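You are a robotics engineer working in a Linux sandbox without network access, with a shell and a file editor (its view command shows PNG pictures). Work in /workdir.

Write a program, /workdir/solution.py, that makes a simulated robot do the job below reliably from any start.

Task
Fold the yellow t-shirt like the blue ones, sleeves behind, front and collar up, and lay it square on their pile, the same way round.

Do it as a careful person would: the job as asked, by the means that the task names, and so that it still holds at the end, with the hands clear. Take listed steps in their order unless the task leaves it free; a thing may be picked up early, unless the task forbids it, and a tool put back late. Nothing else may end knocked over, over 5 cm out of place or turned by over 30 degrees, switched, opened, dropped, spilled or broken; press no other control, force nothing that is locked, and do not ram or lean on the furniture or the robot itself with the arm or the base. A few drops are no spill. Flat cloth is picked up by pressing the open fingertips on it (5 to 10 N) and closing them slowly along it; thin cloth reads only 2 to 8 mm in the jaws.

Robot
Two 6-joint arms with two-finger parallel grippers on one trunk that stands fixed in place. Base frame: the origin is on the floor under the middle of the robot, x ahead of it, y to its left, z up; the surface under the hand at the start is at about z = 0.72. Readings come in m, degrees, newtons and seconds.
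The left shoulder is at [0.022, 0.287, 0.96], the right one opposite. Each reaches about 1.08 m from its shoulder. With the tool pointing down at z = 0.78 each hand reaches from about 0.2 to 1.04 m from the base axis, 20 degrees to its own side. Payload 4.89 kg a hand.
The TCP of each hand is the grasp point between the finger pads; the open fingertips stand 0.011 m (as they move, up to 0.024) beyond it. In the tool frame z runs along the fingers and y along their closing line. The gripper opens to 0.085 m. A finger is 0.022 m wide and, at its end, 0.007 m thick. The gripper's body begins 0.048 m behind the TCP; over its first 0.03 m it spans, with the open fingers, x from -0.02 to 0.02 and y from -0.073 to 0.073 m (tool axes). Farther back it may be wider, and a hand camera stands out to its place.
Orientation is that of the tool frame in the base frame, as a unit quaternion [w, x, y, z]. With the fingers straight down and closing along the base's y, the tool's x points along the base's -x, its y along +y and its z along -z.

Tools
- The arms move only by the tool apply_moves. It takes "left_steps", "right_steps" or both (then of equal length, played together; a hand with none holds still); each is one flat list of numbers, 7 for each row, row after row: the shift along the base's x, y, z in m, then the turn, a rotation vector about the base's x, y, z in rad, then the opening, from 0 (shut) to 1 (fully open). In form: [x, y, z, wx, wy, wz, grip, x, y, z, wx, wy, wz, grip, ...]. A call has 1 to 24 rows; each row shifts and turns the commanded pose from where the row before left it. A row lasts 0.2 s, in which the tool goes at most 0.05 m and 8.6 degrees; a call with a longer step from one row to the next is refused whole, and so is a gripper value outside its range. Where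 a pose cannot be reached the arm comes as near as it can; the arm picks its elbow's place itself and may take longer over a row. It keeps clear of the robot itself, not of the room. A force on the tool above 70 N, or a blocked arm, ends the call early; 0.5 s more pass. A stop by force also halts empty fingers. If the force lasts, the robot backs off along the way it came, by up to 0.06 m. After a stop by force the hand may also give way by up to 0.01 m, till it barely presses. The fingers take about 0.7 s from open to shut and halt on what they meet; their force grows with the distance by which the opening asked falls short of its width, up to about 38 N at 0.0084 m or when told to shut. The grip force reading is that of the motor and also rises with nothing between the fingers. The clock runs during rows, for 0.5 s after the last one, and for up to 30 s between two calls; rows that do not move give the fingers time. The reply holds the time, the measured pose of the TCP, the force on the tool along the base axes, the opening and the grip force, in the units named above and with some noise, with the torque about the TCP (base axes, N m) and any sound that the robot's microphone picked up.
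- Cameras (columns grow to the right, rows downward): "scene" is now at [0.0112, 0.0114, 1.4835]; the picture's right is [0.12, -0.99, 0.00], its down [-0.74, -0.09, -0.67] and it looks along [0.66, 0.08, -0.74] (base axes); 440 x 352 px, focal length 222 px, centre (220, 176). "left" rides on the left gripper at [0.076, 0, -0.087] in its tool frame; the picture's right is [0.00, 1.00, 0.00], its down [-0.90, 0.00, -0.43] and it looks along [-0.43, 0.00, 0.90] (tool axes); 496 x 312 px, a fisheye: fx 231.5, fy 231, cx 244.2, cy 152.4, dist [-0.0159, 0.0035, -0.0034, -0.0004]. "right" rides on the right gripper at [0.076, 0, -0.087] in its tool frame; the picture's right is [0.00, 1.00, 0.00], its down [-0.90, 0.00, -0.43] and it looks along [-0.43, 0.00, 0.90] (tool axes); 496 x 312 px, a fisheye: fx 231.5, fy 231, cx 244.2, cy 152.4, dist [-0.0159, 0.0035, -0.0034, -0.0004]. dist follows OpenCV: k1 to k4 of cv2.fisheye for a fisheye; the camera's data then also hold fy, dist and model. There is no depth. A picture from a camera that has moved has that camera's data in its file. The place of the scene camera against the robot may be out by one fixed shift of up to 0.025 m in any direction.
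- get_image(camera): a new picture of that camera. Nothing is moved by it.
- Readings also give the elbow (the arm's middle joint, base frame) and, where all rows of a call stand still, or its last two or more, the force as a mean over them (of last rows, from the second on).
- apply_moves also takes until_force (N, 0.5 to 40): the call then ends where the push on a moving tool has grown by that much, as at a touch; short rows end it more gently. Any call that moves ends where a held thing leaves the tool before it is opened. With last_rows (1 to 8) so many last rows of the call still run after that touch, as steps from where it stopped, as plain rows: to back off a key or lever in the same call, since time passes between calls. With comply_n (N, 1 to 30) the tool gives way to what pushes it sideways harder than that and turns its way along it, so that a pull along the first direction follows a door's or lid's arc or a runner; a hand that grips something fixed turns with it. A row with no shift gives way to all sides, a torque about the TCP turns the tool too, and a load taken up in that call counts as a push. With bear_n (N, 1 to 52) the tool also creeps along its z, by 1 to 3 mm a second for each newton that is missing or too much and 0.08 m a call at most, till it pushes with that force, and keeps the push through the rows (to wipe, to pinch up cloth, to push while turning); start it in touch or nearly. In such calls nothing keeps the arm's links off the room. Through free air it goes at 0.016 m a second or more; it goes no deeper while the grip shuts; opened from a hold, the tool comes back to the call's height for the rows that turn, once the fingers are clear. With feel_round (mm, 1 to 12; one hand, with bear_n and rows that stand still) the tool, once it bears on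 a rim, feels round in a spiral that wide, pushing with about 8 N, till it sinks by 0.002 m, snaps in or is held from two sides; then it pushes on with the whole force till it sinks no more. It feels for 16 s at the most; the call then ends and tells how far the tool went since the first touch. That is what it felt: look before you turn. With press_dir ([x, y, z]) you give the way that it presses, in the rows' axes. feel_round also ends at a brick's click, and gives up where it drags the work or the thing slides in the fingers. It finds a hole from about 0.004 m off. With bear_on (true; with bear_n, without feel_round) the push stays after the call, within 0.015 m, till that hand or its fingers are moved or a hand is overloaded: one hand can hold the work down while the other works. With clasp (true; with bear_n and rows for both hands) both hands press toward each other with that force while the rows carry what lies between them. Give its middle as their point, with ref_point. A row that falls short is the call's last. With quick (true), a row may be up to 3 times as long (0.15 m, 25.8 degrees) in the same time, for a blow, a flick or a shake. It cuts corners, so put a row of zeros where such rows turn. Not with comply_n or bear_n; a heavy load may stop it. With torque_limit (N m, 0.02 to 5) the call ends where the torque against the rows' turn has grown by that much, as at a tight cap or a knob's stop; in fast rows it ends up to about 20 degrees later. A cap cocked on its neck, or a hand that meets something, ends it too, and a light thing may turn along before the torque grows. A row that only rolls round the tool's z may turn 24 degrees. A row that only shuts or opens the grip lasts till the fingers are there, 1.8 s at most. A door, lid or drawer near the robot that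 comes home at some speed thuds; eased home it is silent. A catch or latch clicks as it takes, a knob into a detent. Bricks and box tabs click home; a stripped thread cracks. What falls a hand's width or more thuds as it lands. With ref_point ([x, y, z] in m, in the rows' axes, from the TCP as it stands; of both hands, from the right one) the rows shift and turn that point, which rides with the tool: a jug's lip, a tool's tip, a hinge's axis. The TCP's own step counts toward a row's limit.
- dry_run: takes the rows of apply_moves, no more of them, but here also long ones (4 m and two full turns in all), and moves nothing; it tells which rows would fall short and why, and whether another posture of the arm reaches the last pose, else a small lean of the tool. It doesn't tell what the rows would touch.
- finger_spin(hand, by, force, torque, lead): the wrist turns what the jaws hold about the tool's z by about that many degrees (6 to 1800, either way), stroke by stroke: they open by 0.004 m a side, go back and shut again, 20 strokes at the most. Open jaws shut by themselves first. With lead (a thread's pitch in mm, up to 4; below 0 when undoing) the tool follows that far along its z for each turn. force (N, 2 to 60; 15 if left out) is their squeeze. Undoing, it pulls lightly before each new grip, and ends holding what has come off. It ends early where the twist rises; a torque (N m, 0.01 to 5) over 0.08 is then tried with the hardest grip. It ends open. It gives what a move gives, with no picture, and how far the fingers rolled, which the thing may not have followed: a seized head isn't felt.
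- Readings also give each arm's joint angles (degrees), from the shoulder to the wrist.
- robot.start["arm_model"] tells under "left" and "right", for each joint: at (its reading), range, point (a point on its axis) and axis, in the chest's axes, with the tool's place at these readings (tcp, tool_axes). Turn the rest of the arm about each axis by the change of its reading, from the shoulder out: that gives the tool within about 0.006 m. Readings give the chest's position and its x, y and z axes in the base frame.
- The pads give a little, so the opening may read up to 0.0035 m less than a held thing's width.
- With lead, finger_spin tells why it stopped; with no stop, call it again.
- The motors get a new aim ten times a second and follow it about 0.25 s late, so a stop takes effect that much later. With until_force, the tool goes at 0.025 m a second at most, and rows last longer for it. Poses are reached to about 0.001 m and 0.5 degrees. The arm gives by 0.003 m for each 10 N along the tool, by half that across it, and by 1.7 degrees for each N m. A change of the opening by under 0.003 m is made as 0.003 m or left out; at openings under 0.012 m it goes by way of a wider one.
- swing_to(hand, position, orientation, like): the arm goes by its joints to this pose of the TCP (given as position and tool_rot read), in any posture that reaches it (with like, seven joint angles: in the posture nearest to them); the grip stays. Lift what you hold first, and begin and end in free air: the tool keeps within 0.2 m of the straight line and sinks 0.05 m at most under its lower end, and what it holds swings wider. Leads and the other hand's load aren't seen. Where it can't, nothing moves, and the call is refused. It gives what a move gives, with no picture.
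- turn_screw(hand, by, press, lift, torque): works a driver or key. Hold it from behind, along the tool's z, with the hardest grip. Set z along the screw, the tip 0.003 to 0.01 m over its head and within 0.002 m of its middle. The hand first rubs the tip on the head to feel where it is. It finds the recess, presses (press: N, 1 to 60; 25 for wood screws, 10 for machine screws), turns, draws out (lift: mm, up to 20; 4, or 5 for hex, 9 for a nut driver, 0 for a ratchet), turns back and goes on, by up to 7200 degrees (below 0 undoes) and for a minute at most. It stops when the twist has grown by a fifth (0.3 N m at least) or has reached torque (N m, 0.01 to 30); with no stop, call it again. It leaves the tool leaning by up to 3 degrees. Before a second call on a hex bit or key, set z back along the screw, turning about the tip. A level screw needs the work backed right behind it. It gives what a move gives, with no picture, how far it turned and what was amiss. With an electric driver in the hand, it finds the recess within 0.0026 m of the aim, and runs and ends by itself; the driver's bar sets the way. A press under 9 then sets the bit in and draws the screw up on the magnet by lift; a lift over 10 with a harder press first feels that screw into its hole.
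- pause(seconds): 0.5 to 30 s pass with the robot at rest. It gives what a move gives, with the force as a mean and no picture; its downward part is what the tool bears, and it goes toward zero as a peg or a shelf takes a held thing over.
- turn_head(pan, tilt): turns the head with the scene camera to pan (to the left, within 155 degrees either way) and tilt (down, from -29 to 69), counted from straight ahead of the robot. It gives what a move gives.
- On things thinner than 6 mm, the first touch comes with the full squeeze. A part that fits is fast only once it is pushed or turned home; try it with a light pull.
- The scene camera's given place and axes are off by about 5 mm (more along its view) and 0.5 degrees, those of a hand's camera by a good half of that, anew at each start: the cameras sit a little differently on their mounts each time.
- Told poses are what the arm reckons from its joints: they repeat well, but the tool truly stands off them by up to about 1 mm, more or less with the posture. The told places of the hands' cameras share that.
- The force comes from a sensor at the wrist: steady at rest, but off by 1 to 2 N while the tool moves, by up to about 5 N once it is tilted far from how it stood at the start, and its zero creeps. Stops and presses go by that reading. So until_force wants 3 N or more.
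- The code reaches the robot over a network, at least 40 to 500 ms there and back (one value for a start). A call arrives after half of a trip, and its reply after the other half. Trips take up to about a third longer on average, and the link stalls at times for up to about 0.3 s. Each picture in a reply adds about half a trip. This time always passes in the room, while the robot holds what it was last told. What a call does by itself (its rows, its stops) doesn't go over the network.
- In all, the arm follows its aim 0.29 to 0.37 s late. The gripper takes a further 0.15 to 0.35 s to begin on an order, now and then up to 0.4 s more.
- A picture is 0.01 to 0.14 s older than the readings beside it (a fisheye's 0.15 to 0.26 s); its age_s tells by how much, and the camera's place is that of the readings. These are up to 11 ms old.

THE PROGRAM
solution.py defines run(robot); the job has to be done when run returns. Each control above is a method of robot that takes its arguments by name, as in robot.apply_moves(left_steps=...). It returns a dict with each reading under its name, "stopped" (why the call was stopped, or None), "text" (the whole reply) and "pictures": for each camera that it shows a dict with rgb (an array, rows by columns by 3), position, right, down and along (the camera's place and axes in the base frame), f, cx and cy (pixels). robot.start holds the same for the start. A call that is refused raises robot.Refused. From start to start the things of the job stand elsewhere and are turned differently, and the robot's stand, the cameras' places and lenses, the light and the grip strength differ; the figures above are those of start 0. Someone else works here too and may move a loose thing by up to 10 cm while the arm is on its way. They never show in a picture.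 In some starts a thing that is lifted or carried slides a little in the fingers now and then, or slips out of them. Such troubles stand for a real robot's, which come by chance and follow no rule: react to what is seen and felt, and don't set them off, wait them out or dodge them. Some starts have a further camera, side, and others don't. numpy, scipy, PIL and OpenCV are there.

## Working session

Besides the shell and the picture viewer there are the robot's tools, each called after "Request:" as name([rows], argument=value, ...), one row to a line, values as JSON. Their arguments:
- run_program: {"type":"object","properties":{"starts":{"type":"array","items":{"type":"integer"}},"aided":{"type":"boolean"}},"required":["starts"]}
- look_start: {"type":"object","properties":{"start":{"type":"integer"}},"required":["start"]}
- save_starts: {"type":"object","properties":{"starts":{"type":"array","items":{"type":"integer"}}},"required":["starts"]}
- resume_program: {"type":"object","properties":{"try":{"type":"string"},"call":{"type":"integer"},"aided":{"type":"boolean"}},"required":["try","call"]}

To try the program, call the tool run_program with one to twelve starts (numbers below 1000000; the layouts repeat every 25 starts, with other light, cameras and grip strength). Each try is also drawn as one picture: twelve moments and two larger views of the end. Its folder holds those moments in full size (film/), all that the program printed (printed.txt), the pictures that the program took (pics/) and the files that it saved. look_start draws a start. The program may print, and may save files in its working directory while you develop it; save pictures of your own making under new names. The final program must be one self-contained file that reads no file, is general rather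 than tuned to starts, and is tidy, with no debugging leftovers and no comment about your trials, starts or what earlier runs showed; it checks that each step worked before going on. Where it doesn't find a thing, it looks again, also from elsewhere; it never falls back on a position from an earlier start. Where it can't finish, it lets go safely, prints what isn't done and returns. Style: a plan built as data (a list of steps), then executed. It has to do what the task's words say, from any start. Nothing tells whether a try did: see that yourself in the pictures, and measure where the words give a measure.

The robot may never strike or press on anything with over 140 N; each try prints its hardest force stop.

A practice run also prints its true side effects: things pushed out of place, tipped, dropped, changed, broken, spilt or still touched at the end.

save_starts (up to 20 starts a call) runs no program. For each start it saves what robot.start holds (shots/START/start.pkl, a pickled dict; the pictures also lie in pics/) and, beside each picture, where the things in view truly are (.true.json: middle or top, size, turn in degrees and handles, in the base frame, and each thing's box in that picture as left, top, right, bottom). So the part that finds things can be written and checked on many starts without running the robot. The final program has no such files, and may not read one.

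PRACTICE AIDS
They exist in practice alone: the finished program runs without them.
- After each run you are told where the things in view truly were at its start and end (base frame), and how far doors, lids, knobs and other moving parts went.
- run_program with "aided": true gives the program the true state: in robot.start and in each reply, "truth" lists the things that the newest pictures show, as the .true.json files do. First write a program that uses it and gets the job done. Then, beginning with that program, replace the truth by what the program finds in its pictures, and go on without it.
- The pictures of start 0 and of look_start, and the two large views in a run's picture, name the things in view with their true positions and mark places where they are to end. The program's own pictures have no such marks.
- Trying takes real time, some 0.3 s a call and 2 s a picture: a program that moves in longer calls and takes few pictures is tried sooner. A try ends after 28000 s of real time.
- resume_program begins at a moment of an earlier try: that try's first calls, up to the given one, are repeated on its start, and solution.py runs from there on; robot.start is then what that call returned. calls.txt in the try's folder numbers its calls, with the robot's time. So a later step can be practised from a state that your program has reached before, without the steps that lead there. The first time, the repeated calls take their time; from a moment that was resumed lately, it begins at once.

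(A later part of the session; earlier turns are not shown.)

View /workdir/pics/m3.png

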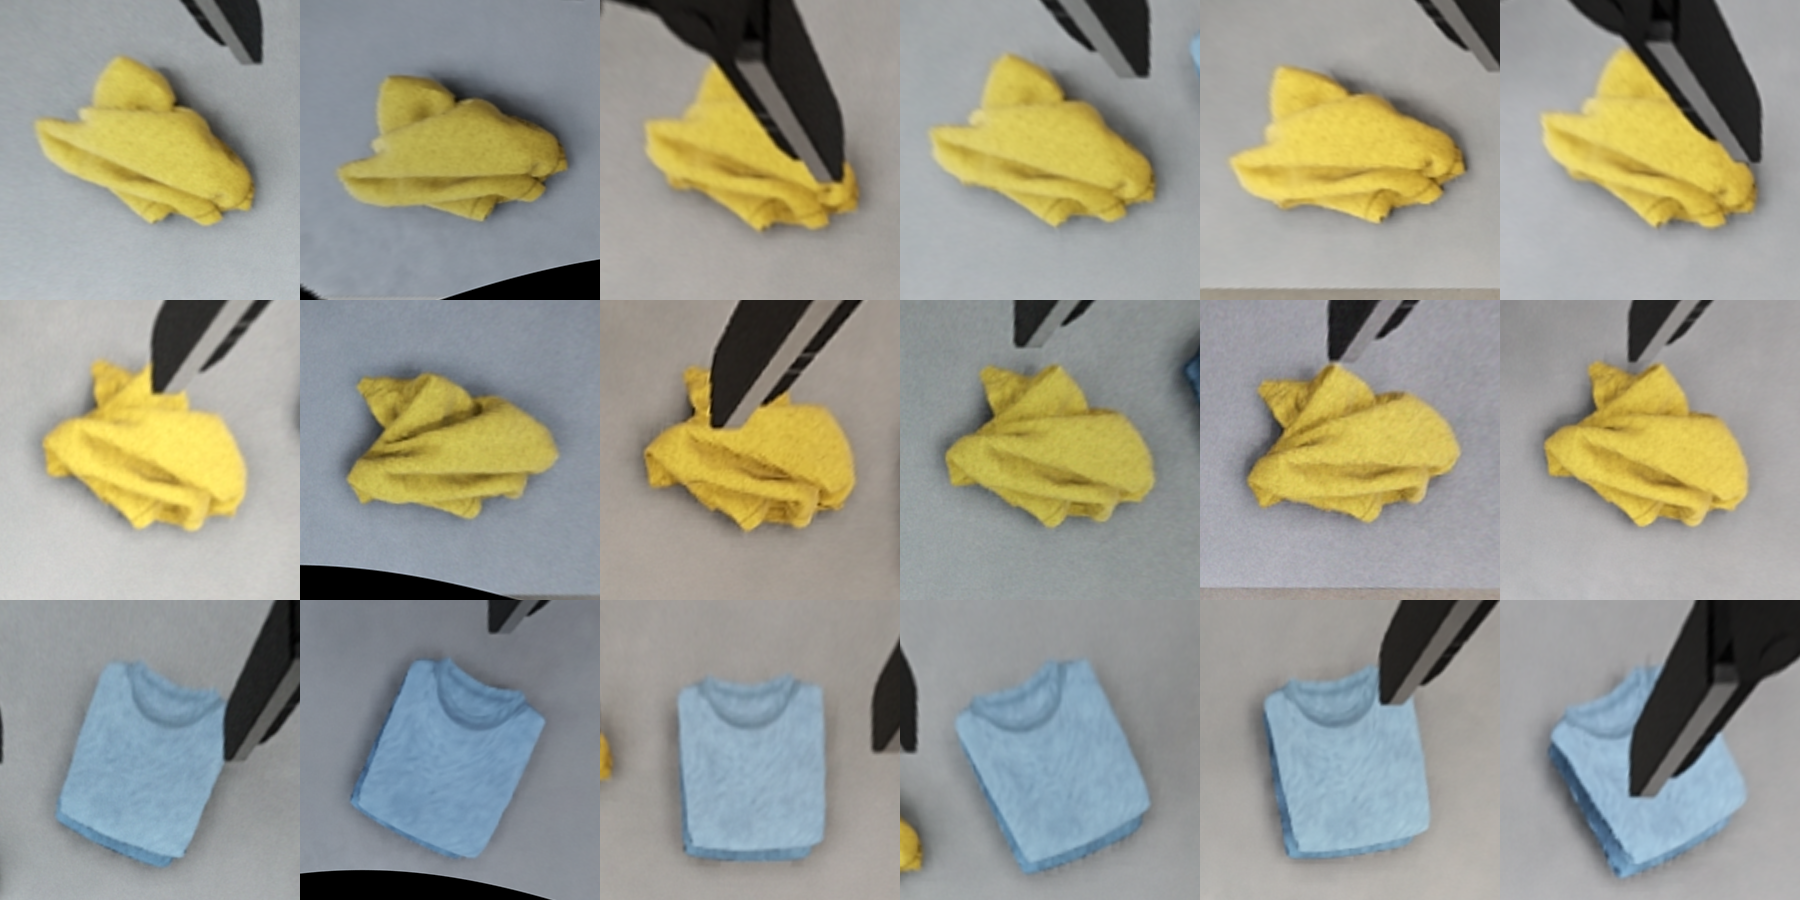

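```bash
mkdir -p /workdir/dev && cd /workdir && cat > dev/base.py <<'E'
import time
import numpy as np, cv2
from scipy.spatial.transform import Rotation as Rot
np.set_printoptions(precision=3, suppress=True, linewidth=200)
HANDS=('left','right')
DOWN=Rot.from_quat([0,1,0,0])
def down(yaw=0.0, pitch=0.0, roll=0.0):
    return Rot.from_euler('z',yaw,degrees=True)*Rot.from_euler('y',pitch,degrees=True)*Rot.from_euler('x',roll,degrees=True)*DOWN
def frame(z,x):
    z=np.array(z,float); z/=np.linalg.norm(z); x=np.array(x,float); x-=z*(x@z); x/=np.linalg.norm(x)
    return Rot.from_matrix(np.stack([x,np.cross(z,x),z],1))
class Bot:
    def __init__(s,robot):
        s.r=robot; s.last=robot.start; s.truth=robot.start.get('truth')
        s.grip={h:(1.0 if s.last[h+'_opening']>0.08 else 0.0 if s.last[h+'_opening']<0.02 else s.last[h+'_opening']/0.085) for h in HANDS}
    def pos(s,h): return np.array(s.last[h+'_position'])
    def rot(s,h):
        w,x,y,z=s.last[h+'_tool_rot']; return Rot.from_quat([x,y,z,w])
    def note(s,rep,tag=''):
        if 'left_position' in rep: s.last=rep
        if rep.get('truth'): s.truth=rep['truth']
        print(tag,'t',rep.get('t'),*[f"{h[0]} {np.array(rep[h+'_position'])} F{np.array(rep[h+'_force'])} o{rep[h+'_opening']}" for h in HANDS if h+'_position' in rep],rep.get('stopped') or '',list(rep.get('pictures',{})))
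        return rep
    def shirt(s):
        for t in s.truth or []:
            if t['name'].startswith('yellow'): return t
    def rows(s,rows,tag='',**kw):
        n=len(next(iter(rows.values())))
        for i in range(0,n,24):
            a={h+'_steps':[float(v) for r in rows[h][i:i+24] for v in r] for h in rows}
            rep=s.note(s.r.apply_moves(**a,**kw),tag)
            if rep['stopped']: break
        return rep
    def path(s,way,tag='',step=0.048,turn=8.3,**kw):
        """way: list of {hand:(pos,rot,grip)} (+ 'n': rows, 'step')"""
        hs=[h for h in HANDS if any(h in w for w in way)]
        cur={h:(s.pos(h),s.rot(h)) for h in hs}; rows={h:[] for h in hs}
        for w in way:
            d={};n=w.get('n',1)
            for h in hs:
                p,r,g=(list(w.get(h,()))+[None]*3)[:3]
                p=cur[h][0] if p is None else np.array(p,float); r=cur[h][1] if r is None else r
                dv=p-cur[h][0]; dw=(r*cur[h][1].inv()).as_rotvec()
                d[h]=(dv,dw,s.grip[h],s.grip[h] if g is None else g); cur[h]=(p,r)
                n=max(n,int(np.ceil(np.linalg.norm(dv)/w.get('step',step))),int(np.ceil(np.degrees(np.linalg.norm(dw))/turn)))
            for h in hs:
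                dv,dw,g0,g1=d[h]
                for i in range(n): rows[h].append([*(dv/n),*(dw/n),min(1,max(0,g0+(g1-g0)*(i+1)/n))])
                s.grip[h]=g1
        return s.rows(rows,tag,**kw)
    def go(s,tag='',n=1,step=0.048,**kw):
        w={h:kw.pop(h) for h in HANDS if h in kw}; w['n']=n
        return s.path([w],tag,step=step,**kw)
    def pic(s,cam):
        rep=s.r.get_image(camera=cam)
        if rep.get('truth'): s.truth=rep['truth']
        return rep['pictures'][cam]
def project(p, P):
    d=np.asarray(P,float)-np.asarray(p['position'])
    x=d@np.asarray(p['right']); y=d@np.asarray(p['down']); z=d@np.asarray(p['along'])
    if p.get('model')=='fisheye':
        r=np.hypot(x,y)+1e-12; th=np.arctan2(r,z); k=p['dist']; t2=th*th
        td=th*(1+t2*(k[0]+t2*(k[1]+t2*(k[2]+t2*k[3]))))
        return p['cx']+p['f']*td*x/r, p['cy']+p['fy']*td*y/r
    z=np.maximum(z,1e-6)
    return p['cx']+p['f']*x/z, p['cy']+p.get('fy',p['f'])*y/z
E
cat > dev/mk.sh <<'E'
#!/bin/bash
cat /workdir/dev/base.py - > /workdir/solution.py
E
chmod +x dev/mk.sh
dev/mk.sh <<'E'
def run(robot):
    b=Bot(robot); s=b.shirt(); print(s)
    c=np.array(s['centre'])
    t0=time.time()
    b.go('over',right=([c[0],c[1],0.83],down(),0.7),left=([0.55,0.4,1.1],down()))
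    print(b.last['text'])
    b.go('touch',right=([c[0],c[1],0.72],),until_force=5)
    print(b.last['text'])
    b.go('close',right=(None,None,0.0),n=8,bear_n=6)
    print(b.last['text'])
    b.go('lift',right=([0.65,-0.05,1.35],))
    print(b.last['text'])
    b.note(robot.turn_head(pan=0,tilt=35))
    b.pic('scene'); print(b.shirt())
    b.go('look',left=([0.6,0.35,1.0],frame([0,-0.9,0.0],[0,0,1])))
    b.pic('left'); print(b.shirt()); b.pic('scene')
    print(time.time()-t0)
E
```

```text
(no output)
```

Request:
run_program(starts=[0], aided=true)

```text
start 0: the program ran to its end; ended at 24 s after 9 calls; force stops 0; side effects: child tee is still touched; picture: runs/004_start0/film.png
truly, at the start (base frame, m): yellow t-shirt middle [0.673, -0.036, 0.745], its own corners (two of the hem, then the upper outer ends) [[0.608, -0.018, 0.722], [0.665, -0.06, 0.747], [0.674, 0.047, 0.721], [0.631, -0.104, 0.721]], the middle of its top edge [0.761, 0.014, 0.721], 21% lying open; folded blue t-shirt middle [0.777, -0.357, 0.751], turned -111.0 degrees; folded blue t-shirt middle [0.775, -0.349, 0.73], turned -114.0 degrees
truly, at the end (base frame, m): yellow t-shirt middle [0.664, -0.049, 1.165], its own corners (two of the hem, then the upper outer ends) [[0.646, -0.085, 1.086], [0.668, -0.071, 1.099], [0.677, -0.013, 1.029], [0.602, -0.089, 1.067]], the middle of its top edge [0.721, -0.071, 1.11], 15% lying open
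32, -0.0355, 0.7591]
right_tool_rot: [-0.002, -0.003, 1.0, 0.002]
right_force: [-0.4, 0.1, 5.7]
right_mean force: [-0.42, 0.49, 5.92]
right_torque: [-0.04, -0.01, 0.04]
right_opening: 0.0081
right_grip_force: 6.8
right_joint angles: [21.3, 46.8, 0.0, 82.9, 129.5, 89.7, 21.0]
right_elbow: [0.346, -0.3011, 1.2511]
right joints allow a turn about the tool's z of: [150.0, -190.0]
chest position: [-0.0001, 0.0001, 0.9602]
chest axes: [[1.0, 0.0, 0.0001], [0.0, 1.0, 0.0], [-0.0001, 0.0, 1.0]]
head pan, tilt: [6.7, 48.0]
lift t 18.2 l [0.55 0.4  1.1 ] F[-0.1 -0.4  0.2] o0.0851 r [ 0.651 -0.05   1.29 ] F[ 0.2  0.2 -0.6] o0.0073  []
t: 18.2
left_position: [0.5499, 0.4004, 1.1001]
left_tool_rot: [0.0, 0.0, 1.0, 0.0]
left_force: [-0.1, -0.4, 0.2]
left_torque: [0.04, -0.02, 0.01]
left_opening: 0.0851
left_grip_force: 0.0
left_joint angles: [-13.6, -2.4, 0.0, 98.6, 96.2, 90.0, -13.6]
left_elbow: [0.0441, 0.409, 1.3849]
right_position: [0.6509, -0.0501, 1.2905]
right_tool_rot: [0.003, -0.002, 1.0, -0.001]
right_force: [0.2, 0.2, -0.6]
right_torque: [-0.05, 0.04, 0.02]
right_opening: 0.0073
right_grip_force: 4.1
right_joint angles: [21.0, 45.1, 0.0, 0.9, 46.3, 90.2, 20.8]
right_elbow: [0.3392, -0.3049, 1.2601]
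right hand out of reach, approached as far as the arm can: row 12 (row 12: joint 3 at its end (1 is at the shoulder); short by 0.012 m and 0.0 degrees)
right joints allow a turn about the tool's z of: [150.0, -190.0]
chest position: [0.0, 0.0, 0.9602]
chest axes: [[1.0, 0.0, 0.0], [0.0, 1.0, 0.0001], [0.0, -0.0001, 1.0]]
head pan, tilt: [6.7, 48.0]
 t 19.4 l [0.55  0.401 1.1  ] F[-0.1 -0.4  0.1] o0.0851 r [ 0.651 -0.05   1.29 ] F[ 0.   0.3 -0.6] o0.0073  []
{'name': 'yellow t-shirt', 'centre': [0.664, -0.049, 1.165], 'corners': [[0.688, -0.126, 1.113], [0.76, -0.045, 1.109], [0.693, 0.047, 1.149], [0.557, -0.063, 1.145]], 'top_z': 1.289, 'own_corners': [[0.647, -0.085, 1.086], [0.668, -0.071, 1.099], [0.677, -0.013, 1.029], [0.603, -0.09, 1.067]], 'lies_open': 0.15, 'neck': [0.721, -0.07, 1.11]}
look t 23.2 l [0.6  0.35 1.  ] F[-1.5  0.2 -2.1] o0.0851 r [ 0.651 -0.05   1.29 ] F[-0.2  0.5 -0.5] o0.0073  []
{'name': 'yellow t-shirt', 'centre': [0.664, -0.049, 1.165], 'corners': [[0.687, -0.127, 1.113], [0.759, -0.047, 1.109], [0.693, 0.047, 1.149], [0.557, -0.062, 1.145]], 'top_z': 1.289, 'own_corners': [[0.646, -0.085, 1.086], [0.668, -0.071, 1.099], [0.676, -0.013, 1.029], [0.602, -0.088, 1.067]], 'lies_open': 0.15, 'neck': [0.72, -0.071, 1.11]}
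212.74954271316528
```

```bash
cd /workdir; ls -R runs | head -80
```

```text
runs:
002_start1
004_start0

runs/002_start1:
pics

runs/002_start1/pics:
000_left.json
000_left.png
000_right.json
000_right.png
000_scene.json
000_scene.png

runs/004_start0:
calls.txt
film
film.png
pics
printed.txt
solution.py

runs/004_start0/film:
00_0s.png
01_0s.png
02_6s.png
03_6s.png
04_15s.png
05_15s.png
06_20s.png
07_20s.png
08_23s.png
09_23s.png
10_24s.png
11_24s.png

runs/004_start0/pics:
000_left.json
000_left.png
000_right.json
000_right.png
000_scene.json
000_scene.png
008_scene.json
008_scene.png
010_left.json
010_left.png
011_scene.json
011_scene.png
```

View /workdir/runs/004_start0/film.png

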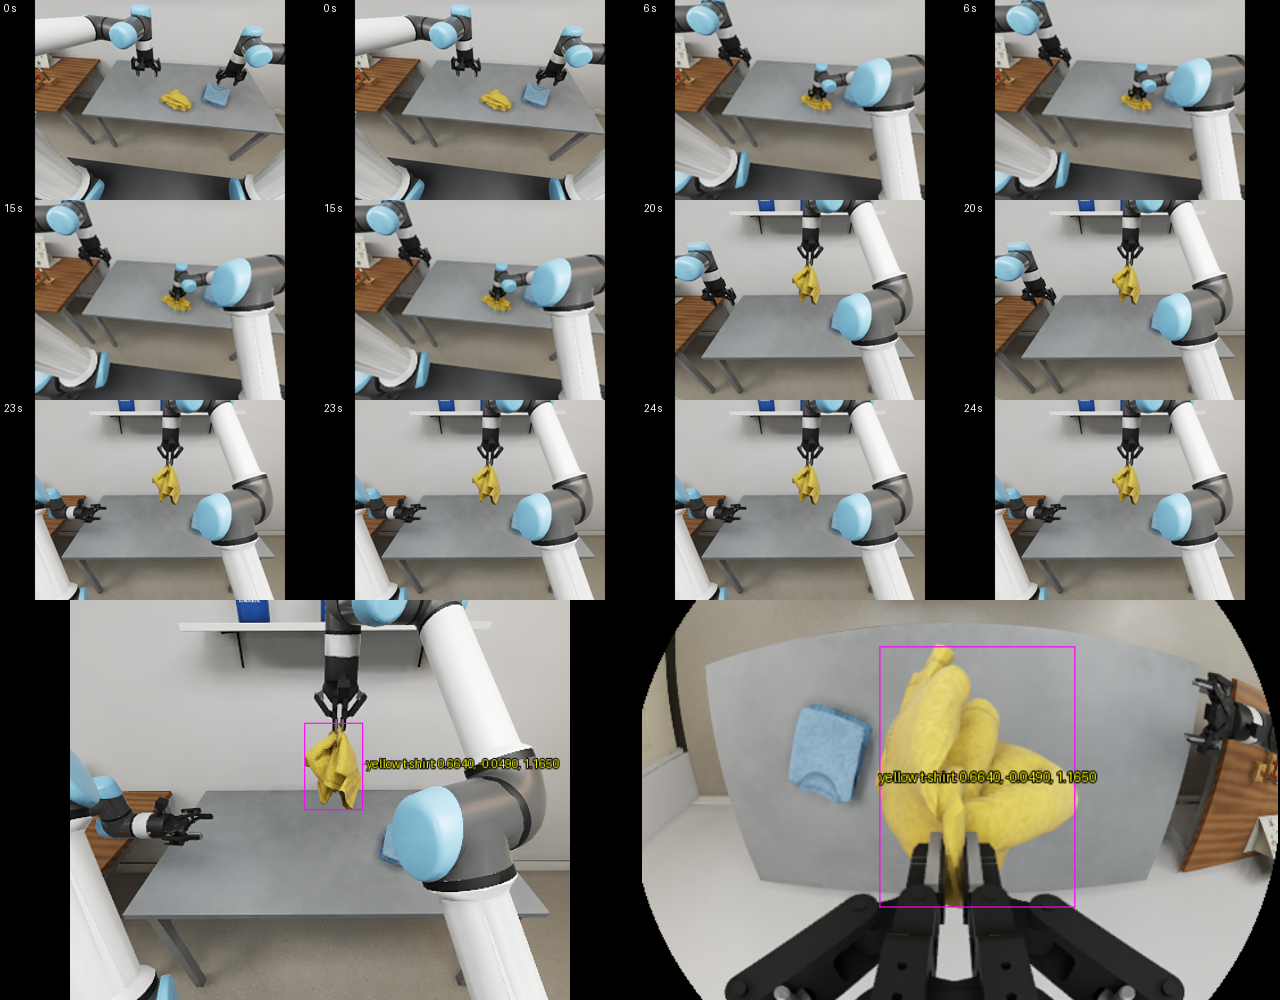

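```bash
cd /workdir/runs/004_start0; cat calls.txt | cut -c1-200; grep -E "^(over|touch|close|lift|look)|stopped|halt|bear" printed.txt; python3 -c "
import cv2,numpy as np
a=cv2.imread('pics/010_left.png');b=cv2.imread('pics/011_scene.png')
cv2.imwrite('/workdir/pics/a.png',np.hstack([cv2.resize(a,None,fx=2,fy=2),cv2.resize(b,(780,624))]))
print(cv2.imread('film/11_24s.png').shape)"
```

```text
1 2.2 s apply_moves
2 6.1 s apply_moves
3 14.8 s apply_moves
4 18.2 s apply_moves
5 19.4 s turn_head
6 19.5 s get_image
7 23.2 s apply_moves
8 23.3 s get_image
9 23.5 s get_image
over t 2.2 l [0.55  0.401 1.1  ] F[-0.1 -0.5 -0.9] o0.0851 r [ 0.673 -0.036  0.829] F[-0.8  0.3  0.4] o0.0599  []
touch t 6.1 l [0.55  0.401 1.1  ] F[ 0.1  0.1 -0.6] o0.0851 r [ 0.674 -0.035  0.759] F[-0.4  0.1  3.1] o0.0599 stopped in row 3 (right hand): the force on the tool changed by as much as was asked; the commanded pose now lies on the row's line, as far along as the tool got []
stopped in row 3 (right hand): the force on the tool changed by as much as was asked; the commanded pose now lies on the row's line, as far along as the tool got
close t 14.8 l [0.55  0.401 1.1  ] F[-0.2  0.1 -0.9] o0.0851 r [ 0.673 -0.035  0.759] F[-0.4  0.1  5.7] o0.0081  []
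lift t 18.2 l [0.55 0.4  1.1 ] F[-0.1 -0.4  0.2] o0.0851 r [ 0.651 -0.05   1.29 ] F[ 0.2  0.2 -0.6] o0.0073  []
look t 23.2 l [0.6  0.35 1.  ] F[-1.5  0.2 -2.1] o0.0851 r [ 0.651 -0.05   1.29 ] F[-0.2  0.5 -0.5] o0.0073  []
(400, 640, 3)
```

View /workdir/pics/a.png

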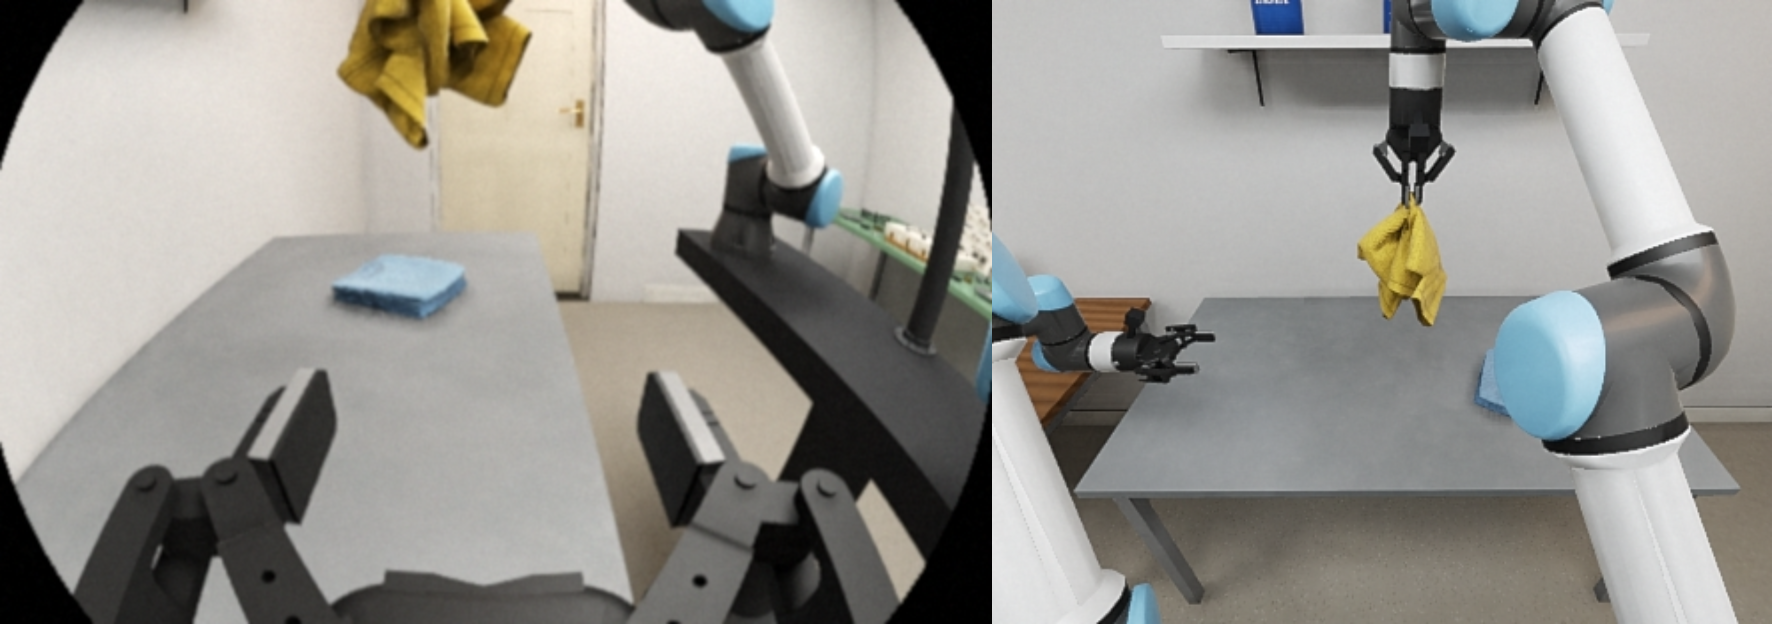

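```bash
cd /workdir && cat >> dev/base.py <<'E'
def reach(h,p,r):
    """spare reach in m"""
    sg=1 if h=='left' else -1
    z=r.as_matrix()[:,2]; w=np.array(p)-0.2422*z-[0.06,0.42*sg,0.96]
    rho=np.hypot(w[0],w[1]); a=np.arctan2(w[1],w[0])+sg*np.arcsin(min(1,0.127/rho))
    e=np.array([np.cos(a),np.sin(a),0]); n=np.array([-e[1],e[0],0])
    a5=np.cross(z,n); a5/=np.linalg.norm(a5)
    q=w-0.0997*a5
    return 0.817-np.hypot(q@e,q[2])
def lean(h,p,yaw=0.0,spare=0.03):
    sg=1 if h=='left' else -1
    d=np.array([p[0]-0.06,p[1]-0.42*sg,0]); d/=np.linalg.norm(d)
    for a in range(0,80,2):
        r=Rot.from_rotvec(np.radians(a)*np.array([d[1],-d[0],0]))*down(yaw)
        if reach(h,p,r)>spare: break
    return r
def standoff(w):
    return 0.011+0.057*(np.sqrt(1-(w/0.114-0.087)**2)-0.755)
def yellow(rgb):
    f=cv2.GaussianBlur(rgb.astype('f4'),(0,0),0.7); r,g,bl=f[...,0],f[...,1],f[...,2]
    return ((np.minimum(r,g)-bl)/(r+g+20)*2>0.3)&(g>0.66*r)&(g<1.2*r)
def ortho(p,c,half,res,z,img=None):
    n=int(2*half/res); g=(np.arange(n)-n/2+.5)*res
    X,Y=np.meshgrid(c[0]-g,c[1]-g,indexing='ij')
    u,v=project(p,np.stack([X,Y,np.full_like(X,z)],-1))
    return cv2.remap(p['rgb'] if img is None else img,u.astype('f4'),v.astype('f4'),cv2.INTER_LINEAR),X,Y
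def points(p,z=0.73,c=(0.7,0.1),half=0.55):
    im,X,Y=ortho(p,c,half,0.002,z)
    m=cv2.morphologyEx(yellow(im).astype('u1'),cv2.MORPH_OPEN,np.ones((3,3)))
    n,l,st,_=cv2.connectedComponentsWithStats(m); k=1+np.argmax(st[1:,4])
    return np.stack([X[l==k],Y[l==k]],1)
def pinch(b,h,xy,yaw,w=0.045,top=0.80,n=6,force=5):
    r=down(yaw); p=b.pos(h)
    b.path([{h:([*xy,max(top+0.04,0.83)],r,w/0.085)},{h:([*xy,top],)}],'over')
    b.go('touch',until_force=force,**{h:([*xy,0.735],)})
    p=b.pos(h); way=[]
    for i in range(1,n+1):
        wi=w*(1-i/n); way.append({h:(p+[0,0,standoff(wi)-standoff(w)-0.0007+0.0002*(i%2)],None,wi/0.085)})
    way.append({h:(p+[0,0,standoff(0)-standoff(w)],),'n':3})
    b.path(way,'close')
def wrap(a,lo=-90): return (a-lo)%180+lo
E
dev/mk.sh <<'E'
def air(b):
    b.go('lift',right=([0.65,-0.03,1.25],down()),left=([0.5,0.3,0.98],frame([0.6,-0.8,0],[0,0,-1]),1))
    b.pic('left'); b.pic('scene'); s=b.shirt(); print(s)
    oc=np.array(s['own_corners']); k=int(np.argmin(oc[:,2])); p=oc[k]+[0,0,0.018]
    z=np.array([0.6,-0.8,0])
    b.path([{'left':(p-0.12*z,)},{'left':(p,),'step':0.03},{'left':(None,None,0)}],'grab')
    b.path([{'left':([0.65,0.1,1.2],frame([0.5,-0.6,-0.5],[0,0,-1])),'right':([0.65,-0.12,1.15],)},{'right':(None,None,1)}],'swap')
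    b.path([{'left':([0.65,0.05,1.42],frame([0.6,-0.6,-0.3],[0,0,-1])),'right':([0.55,-0.35,1.1],)},{'right':([0.48,-0.28,0.98],frame([0.6,0.8,0],[0,0,-1]))}],'up')
    b.pic('right'); b.pic('scene'); s=b.shirt(); print(s)
def table(b):
    b.go('lift',left=([0.62,-0.03,1.25],down()),right=([0.55,-0.35,1.15],down()))
    b.pic('scene'); print(b.shirt())
    b.path([{'left':([0.62,0.45,0.78],)},{'right':([0.58,0.0,1.08],down(0,10))}],'lay')
    P=points(b.pic('right')); b.pic('scene'); print(b.shirt())
    d=P-b.pos('left')[:2]; k=np.argmax(np.hypot(*d.T)); tip=P[k]
    near=P[np.hypot(*(P-tip).T)<0.04]; u=near.mean(0)-tip; u/=np.linalg.norm(u); print('tip',tip,u)
    pinch(b,'right',tip+0.022*u,wrap(np.degrees(np.arctan2(u[1],u[0]))),top=0.765)
    b.path([{'left':(None,None,1)},{'left':([0.55,0.5,1.1],down()),'right':([0.62,0.0,1.1],down())},{'right':([0.62,0.1,1.35],lean('right',[0.62,0.1,1.35]))}],'lift')
    b.pic('scene'); print(b.shirt())
def run(robot):
    t0=time.time(); print('wall',time.strftime('%X'))
    b=Bot(robot); s=b.shirt(); print(s); c=np.array(s['centre'])
    mode='air' if c[0]<0.7 else 'table'
    P=points(robot.start['pictures']['right'],0.74,c,0.25); m=P.mean(0)
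    k=np.argmax((P-m)[:,1]*(1 if c[1]>0 else -1)); u=m-P[k]; u/=np.linalg.norm(u)
    b.note(robot.turn_head(pan=0,tilt=35))
    pinch(b,'right' if mode=='air' else 'left',P[k]+0.035*u,0,top=0.79)
    (air if mode=='air' else table)(b)
    print('wall',time.strftime('%X'),time.time()-t0)
E
python3 - <<'E'
import sys; sys.path.insert(0,'/workdir/dev')
from base import *
print(reach('right',[0.651,-0.05,1.29],down()), reach('left',[0.62,-0.03,1.25],down()),reach('left',[0.65,0.05,1.42],frame([0.6,-0.6,-0.3],[0,0,-1])), lean('right',[0.62,0.1,1.35]).as_matrix()[:,2])
import mujoco; print(mujoco.__version__)
E
```

```text
-0.00196008159893879 0.009438902121724047 0.20207764967310216 [ 0.344  0.319 -0.883]
3.10.0
```

Request:
run_program(starts=[0,1,8,11], aided=true)

```text
start 0: the program ran to its end; ended at 27 s after 12 calls; force stops 0; side effects: child tee is still touched; picture: runs/005_start0/film.png
truly, at the start (base frame, m): yellow t-shirt middle [0.673, -0.036, 0.745], its own corners (two of the hem, then the upper outer ends) [[0.608, -0.018, 0.722], [0.665, -0.06, 0.747], [0.674, 0.047, 0.721], [0.631, -0.104, 0.721]], the middle of its top edge [0.761, 0.014, 0.721], 21% lying open; folded blue t-shirt middle [0.777, -0.357, 0.751], turned -111.0 degrees; folded blue t-shirt middle [0.775, -0.349, 0.73], turned -114.0 degrees
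truly, at the end (base frame, m): yellow t-shirt middle [0.67, 0.023, 1.179], its own corners (two of the hem, then the upper outer ends) [[0.674, 0.094, 1.186], [0.643, 0.052, 1.4], [0.665, 0.117, 1.117], [0.624, -0.046, 0.963]], the middle of its top edge [0.707, 0.054, 1.03], 14% lying open; folded blue t-shirt middle [0.777, -0.357, 0.751], turned -111.0 degrees; folded blue t-shirt middle [0.775, -0.349, 0.73], turned -114.0 degrees
wall 17:48:47
{'name': 'yellow t-shirt', 'centre': [0.673, -0.036, 0.745], 'corners': [[0.641, -0.151, 0.738], [0.798, 0.016, 0.724], [0.69, 0.092, 0.741], [0.583, -0.09, 0.731]], 'top_z': 0.794, 'own_corners': [[0.608, -0.018, 0.722], [0.665, -0.06, 0.747], [0.674, 0.047, 0.721], [0.631, -0.104, 0.721]], 'lies_open': 0.21, 'neck': [0.761, 0.014, 0.721]}
 t 1.2 l [0.542 0.144 1.065] F[ 0.  -0.2 -0.1] o0.0851 r [ 0.616 -0.31   0.986] F[-0.1  0.   0.2] o0.0851  []
over t 3.5 l [0.542 0.145 1.065] F[0. 0. 0.] o0.0851 r [ 0.645 -0.126  0.79 ] F[0.3 0.  0.4] o0.0451  []
touch t 6.1 l [0.542 0.145 1.065] F[ 0.2  0.  -0.6] o0.0851 r [ 0.646 -0.125  0.755] F[-0.5  0.2  2.7] o0.0451 stopped in row 2 (right hand): the force on the tool changed by as much as was asked; the commanded pose now lies on the row's line, as far along as the tool got []
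close t 9.9 l [0.542 0.145 1.065] F[ 0.  -0.1 -0.1] o0.0851 r [ 0.645 -0.126  0.757] F[0.1 0.3 1.2] o0.0039  []
lift t 13.2 l [0.503 0.29  0.985] F[-2.6  1.3 -1.3] o0.0851 r [ 0.65  -0.03   1.249] F[-0.5 -0.1 -0.8] o0.0039  []
{'name': 'yellow t-shirt', 'centre': [0.662, -0.027, 1.081], 'corners': [[0.727, -0.082, 1.134], [0.765, -0.022, 1.006], [0.573, 0.024, 0.918], [0.592, -0.076, 1.016]], 'top_z': 1.246, 'own_corners': [[0.65, -0.037, 1.028], [0.586, 0.013, 0.895], [0.671, -0.021, 0.899], [0.639, -0.047, 1.115]], 'lies_open': 0.13, 'neck': [0.714, -0.043, 1.059]}
grab t 18.7 l [0.586 0.013 0.913] F[-2.2  1.  -1.6] o0.0025 r [ 0.65  -0.029  1.249] F[ 0.1  0.6 -0.5] o0.0039  []
swap t 22.0 l [0.65 0.1  1.2 ] F[-1.9  1.  -1.5] o0.0025 r [ 0.65  -0.121  1.15 ] F[-0.2  1.2  0.6] o0.0851  []
up t 26.5 l [0.65 0.05 1.42] F[-2.1  1.4 -1.3] o0.0025 r [ 0.488 -0.288  0.995] F[ 2.  -1.2  0. ] o0.0851  []
{'name': 'yellow t-shirt', 'centre': [0.671, 0.024, 1.179], 'corners': [[0.667, -0.049, 0.991], [0.76, 0.056, 1.007], [0.664, 0.128, 1.128], [0.574, 0.004, 1.147]], 'top_z': 1.44, 'own_corners': [[0.675, 0.095, 1.185], [0.643, 0.052, 1.4], [0.667, 0.118, 1.117], [0.625, -0.045, 0.963]], 'lies_open': 0.14, 'neck': [0.708, 0.054, 1.03]}
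wall 17:52:47 240.58902788162231

start 1: the program ran to its end; ended at 37 s after 12 calls; force stops 0; side effects: child tee is still touched; picture: runs/005_start1/film.png
truly, at the start (base frame, m): yellow t-shirt middle [0.612, 0.037, 0.745], its own corners (two of the hem, then the upper outer ends) [[0.546, 0.026, 0.722], [0.614, 0.012, 0.747], [0.579, 0.114, 0.721], [0.602, -0.042, 0.721]], the middle of its top edge [0.672, 0.119, 0.721], 21% lying open; folded blue t-shirt middle [0.639, -0.362, 0.751], turned -115.0 degrees; folded blue t-shirt middle [0.637, -0.353, 0.73], turned -118.0 degrees
truly, at the end (base frame, m): yellow t-shirt middle [0.665, 0.023, 1.19], its own corners (two of the hem, then the upper outer ends) [[0.61, 0.033, 1.129], [0.612, 0.054, 0.966], [0.719, -0.038, 0.988], [0.661, 0.03, 1.394]], the middle of its top edge [0.7, 0.081, 1.205], 13% lying open; folded blue t-shirt middle [0.639, -0.362, 0.751], turned -115.0 degrees; folded blue t-shirt middle [0.637, -0.353, 0.73], turned -118.0 degrees
wall 17:48:46
{'name': 'yellow t-shirt', 'centre': [0.612, 0.037, 0.745], 'corners': [[0.631, -0.08, 0.738], [0.705, 0.136, 0.724], [0.575, 0.161, 0.741], [0.553, -0.049, 0.731]], 'top_z': 0.794, 'own_corners': [[0.546, 0.026, 0.722], [0.614, 0.012, 0.747], [0.579, 0.114, 0.721], [0.602, -0.042, 0.721]], 'lies_open': 0.21, 'neck': [0.672, 0.119, 0.721]}
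 t 1.3 l [0.639 0.229 1.053] F[-0.1  0.1  0.1] o0.0851 r [ 0.643 -0.257  0.995] F[-0.1  0.1  0. ] o0.0851  []
over t 4.0 l [0.639 0.229 1.053] F[ 0.4 -0.2 -0.1] o0.0851 r [0.594 0.129 0.791] F[-0.1  0.5  0.3] o0.0449  []
touch t 6.6 l [0.639 0.229 1.053] F[0.4 0.  0.2] o0.0851 r [0.594 0.13  0.756] F[0.  0.4 3.1] o0.0452 stopped in row 2 (right hand): the force on the tool changed by as much as was asked; the commanded pose now lies on the row's line, as far along as the tool got []
close t 15.4 l [0.639 0.229 1.053] F[ 0.4 -0.2  0.1] o0.0851 r [0.595 0.13  0.758] F[ 0.1 -0.2  2.6] o0.0083  []
lift t 18.8 l [0.508 0.296 0.985] F[-0.6 -1.2  1.5] o0.0851 r [ 0.65  -0.03   1.248] F[ 0.2  0.  -0.5] o0.0053  []
{'name': 'yellow t-shirt', 'centre': [0.65, -0.034, 1.084], 'corners': [[0.589, -0.11, 0.982], [0.714, -0.064, 0.956], [0.743, 0.059, 1.026], [0.611, 0.047, 1.047]], 'top_z': 1.243, 'own_corners': [[0.618, -0.03, 0.962], [0.636, -0.02, 1.086], [0.619, 0.039, 1.042], [0.645, -0.103, 0.911]], 'lies_open': 0.14, 'neck': [0.745, 0.021, 1.014]}
grab t 28.2 l [ 0.645 -0.103  0.93 ] F[-1.8 -1.3  1.4] o0.0026 r [ 0.65  -0.03   1.249] F[ 0.1  0.  -0.5] o0.0053  []
swap t 31.8 l [0.65 0.1  1.2 ] F[-0.7 -1.2  0.9] o0.0026 r [ 0.65 -0.12  1.15] F[ 0.3 -0.1 -0.1] o0.0851  []
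up t 37.0 l [0.65  0.051 1.42 ] F[-1.7 -1.4  0.3] o0.0026 r [ 0.482 -0.281  0.984] F[0.  1.  3.4] o0.0851  []
{'name': 'yellow t-shirt', 'centre': [0.665, 0.023, 1.19], 'corners': [[0.629, -0.054, 1.104], [0.729, -0.027, 1.023], [0.724, 0.084, 1.255], [0.596, 0.054, 0.98]], 'top_z': 1.438, 'own_corners': [[0.61, 0.034, 1.129], [0.612, 0.054, 0.966], [0.719, -0.036, 0.988], [0.661, 0.03, 1.394]], 'lies_open': 0.13, 'neck': [0.7, 0.082, 1.205]}
wall 17:55:12 385.90715050697327

start 8: the program ran to its end; ended at 41 s after 14 calls; force stops 0; side effects: child tee is still touched; picture: runs/005_start8/film.png
truly, at the start (base frame, m): yellow t-shirt middle [0.715, -0.007, 0.745], its own corners (two of the hem, then the upper outer ends) [[0.648, 0.001, 0.722], [0.71, -0.032, 0.747], [0.704, 0.075, 0.721], [0.683, -0.081, 0.721]], the middle of its top edge [0.795, 0.054, 0.721], 20% lying open; folded blue t-shirt middle [0.79, -0.296, 0.751], turned -64.0 degrees; folded blue t-shirt middle [0.786, -0.296, 0.73], turned -67.0 degrees
truly, at the end (base frame, m): yellow t-shirt middle [0.654, 0.116, 1.113], its own corners (two of the hem, then the upper outer ends) [[0.609, 0.145, 0.877], [0.609, 0.033, 1.037], [0.611, 0.108, 1.322], [0.641, 0.156, 1.043]], the middle of its top edge [0.661, 0.016, 1.139], 14% lying open
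F[0.  0.  0.1] o0.0851 r [ 0.587 -0.314  1.077] F[-0.1  0.   0.2] o0.0851  []
over t 4.2 l [ 0.691 -0.099  0.791] F[-0.3  0.   0.5] o0.0448 r [ 0.586 -0.314  1.077] F[-0.2 -0.3  0.2] o0.0851  []
touch t 7.0 l [ 0.691 -0.098  0.755] F[-0.3  0.   2.9] o0.0448 r [ 0.586 -0.314  1.077] F[-0.1 -0.4  0. ] o0.0851 stopped in row 2 (left hand): the force on the tool changed by as much as was asked; the commanded pose now lies on the row's line, as far along as the tool got []
close t 15.9 l [ 0.691 -0.098  0.757] F[0.2 0.2 2.6] o0.0084 r [ 0.586 -0.314  1.077] F[-0.1 -0.5  0.6] o0.0851  []
lift t 19.1 l [ 0.619 -0.031  1.248] F[-0.4  0.2 -0.7] o0.0047 r [ 0.55 -0.35  1.15] F[-0.2  0.  -0.2] o0.0851  []
{'name': 'yellow t-shirt', 'centre': [0.63, -0.028, 1.077], 'corners': [[0.624, -0.101, 1.039], [0.741, -0.015, 1.008], [0.664, 0.036, 0.975], [0.521, -0.005, 0.935]], 'top_z': 1.247, 'own_corners': [[0.648, -0.086, 1.044], [0.539, -0.018, 0.908], [0.629, -0.021, 0.881], [0.581, -0.059, 1.15]], 'lies_open': 0.13, 'neck': [0.702, -0.031, 1.043]}
lay t 24.7 l [0.619 0.451 0.78 ] F[-0.3  0.2  0.6] o0.0051 r [0.579 0.001 1.08 ] F[ 0.3 -1.  -0.6] o0.0851  []
{'name': 'yellow t-shirt', 'centre': [0.627, 0.326, 0.74], 'corners': [[0.63, 0.137, 0.726], [0.691, 0.4, 0.732], [0.592, 0.456, 0.736], [0.498, 0.239, 0.722]], 'top_z': 0.784, 'own_corners': [[0.626, 0.28, 0.774], [0.539, 0.173, 0.728], [0.64, 0.144, 0.723], [0.575, 0.383, 0.745]], 'lies_open': 0.33, 'neck': [0.713, 0.312, 0.727]}
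tip [0.631 0.139] [0.037 0.999]
over t 28.9 l [0.619 0.451 0.78 ] F[-0.2  0.1  0. ] o0.0051 r [0.632 0.161 0.765] F[0.1 0.  0.2] o0.0456  []
touch t 31.0 l [0.619 0.451 0.78 ] F[0.3 0.1 0.1] o0.0051 r [0.633 0.161 0.745] F[-0.5 -0.6  2.1] o0.0456 stopped in row 1 (right hand): the force on the tool changed by as much as was asked; the commanded pose now lies on the row's line, as far along as the tool got []
close t 35.4 l [0.619 0.451 0.78 ] F[-0.2 -0.1  0.3] o0.0051 r [0.632 0.161 0.748] F[0.2 0.  3.1] o0.0036  []
lift t 41.0 l [0.549 0.5   1.1  ] F[-0.3  0.4 -0.1] o0.0851 r [0.619 0.099 1.35 ] F[ 0.6  1.1 -0.7] o0.0036  []
{'name': 'yellow t-shirt', 'centre': [0.651, 0.122, 1.113], 'corners': [[0.639, 0.008, 1.188], [0.691, 0.04, 1.144], [0.692, 0.201, 1.041], [0.586, 0.187, 1.008]], 'top_z': 1.349, 'own_corners': [[0.599, 0.16, 0.879], [0.619, 0.041, 1.034], [0.611, 0.108, 1.322], [0.637, 0.169, 1.046]], 'lies_open': 0.14, 'neck': [0.655, 0.021, 1.138]}
wall 17:55:57 429.6790909767151

start 11: the program ran to its end; ended at 44 s after 14 calls; force stops 0; side effects: child tee on the floor; picture: runs/005_start11/film.png
truly, at the start (base frame, m): yellow t-shirt middle [0.74, 0.071, 0.745], its own corners (two of the hem, then the upper outer ends) [[0.673, 0.082, 0.722], [0.734, 0.047, 0.747], [0.732, 0.154, 0.721], [0.705, -0.001, 0.721]], the middle of its top edge [0.822, 0.129, 0.721], 20% lying open; folded blue t-shirt middle [0.875, -0.227, 0.751], turned -66.0 degrees
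truly, at the end (base frame, m): yellow t-shirt middle [0.559, 0.352, 0.019], its own corners (two of the hem, then the upper outer ends) [[0.542, 0.395, 0.002], [0.657, 0.468, 0.002], [0.611, 0.337, 0.034], [0.605, 0.158, 0.011]], the middle of its top edge [0.505, 0.246, 0.002], 30% lying open
8 1.028] F[-0.1  0.   0.1] o0.0851 r [ 0.568 -0.235  1.077] F[-0.1  0.1  0.1] o0.0851  []
over t 3.7 l [0.759 0.158 0.79 ] F[0.2 0.2 0.3] o0.0448 r [ 0.568 -0.235  1.077] F[-0.4  0.2  0. ] o0.0851  []
touch t 6.4 l [0.76  0.158 0.75 ] F[0.6 0.3 2.4] o0.0448 r [ 0.568 -0.235  1.077] F[-0.5 -0.1 -0.1] o0.0851 stopped in row 2 (left hand): the force on the tool changed by as much as was asked; the commanded pose now lies on the row's line, as far along as the tool got []
close t 19.9 l [0.76  0.158 0.752] F[-1.1 -0.5  1.5] o0.0065 r [ 0.568 -0.235  1.077] F[-0.2  0.1  0. ] o0.0851  []
lift t 22.9 l [ 0.619 -0.031  1.25 ] F[-0.6 -0.2 -1.1] o0.0059 r [ 0.55 -0.35  1.15] F[-0.2  0.1 -0.5] o0.0851  []
{'name': 'yellow t-shirt', 'centre': [0.6, -0.044, 1.105], 'corners': [[0.712, -0.068, 1.029], [0.729, -0.022, 1.032], [0.577, 0.031, 1.058], [0.501, -0.084, 1.007]], 'top_z': 1.252, 'own_corners': [[0.572, -0.029, 0.988], [0.599, -0.034, 1.114], [0.578, 0.021, 1.052], [0.552, -0.112, 0.932]], 'lies_open': 0.15, 'neck': [0.712, -0.068, 1.029]}
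lay t 29.2 l [0.62  0.449 0.78 ] F[-0.1  0.2  0. ] o0.0059 r [ 0.58  -0.002  1.081] F[ 0.6  0.1 -0.2] o0.0851  []
{'name': 'yellow t-shirt', 'centre': [0.583, 0.371, 0.69], 'corners': [[0.58, 0.218, 0.723], [0.7, 0.257, 0.722], [0.625, 0.471, 0.745], [0.53, 0.448, 0.62]], 'top_z': 0.782, 'own_corners': [[0.584, 0.379, 0.552], [0.567, 0.379, 0.704], [0.578, 0.364, 0.699], [0.561, 0.274, 0.536]], 'lies_open': 0.22, 'neck': [0.645, 0.246, 0.724]}
tip [0.553 0.189] [0.325 0.946]
over t 33.2 l [0.621 0.449 0.78 ] F[-0.2  0.  -0.2] o0.0059 r [0.561 0.21  0.765] F[-0.3 -0.2  0.7] o0.0448  []
touch t 35.1 l [0.62  0.449 0.78 ] F[-0.2 -0.2 -0.1] o0.0059 r [0.56  0.211 0.742] F[-0.7  0.2  1.1] o0.0448 stopped in row 1 (right hand): the force on the tool changed by as much as was asked; the commanded pose now lies on the row's line, as far along as the tool got []
close t 38.5 l [0.62  0.449 0.78 ] F[-0.5 -0.2 -0.1] o0.0059 r [0.56  0.21  0.745] F[ 0.  -0.3  0.1] o0.0  []
lift t 43.5 l [0.55 0.5  1.1 ] F[-0.1 -0.2 -0.3] o0.0848 r [0.62 0.1  1.35] F[-0.5  0.  -0.3] o0.0  []
{'name': 'yellow t-shirt', 'centre': [0.559, 0.352, 0.019], 'corners': [[0.619, 0.158, 0.004], [0.662, 0.501, 0.004], [0.563, 0.508, 0.035], [0.451, 0.244, 0.004]], 'top_z': 0.078, 'own_corners': [[0.542, 0.395, 0.002], [0.657, 0.468, 0.002], [0.611, 0.337, 0.034], [0.605, 0.158, 0.011]], 'lies_open': 0.3, 'neck': [0.505, 0.246, 0.002]}
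wall 17:55:08 382.8621253967285
```

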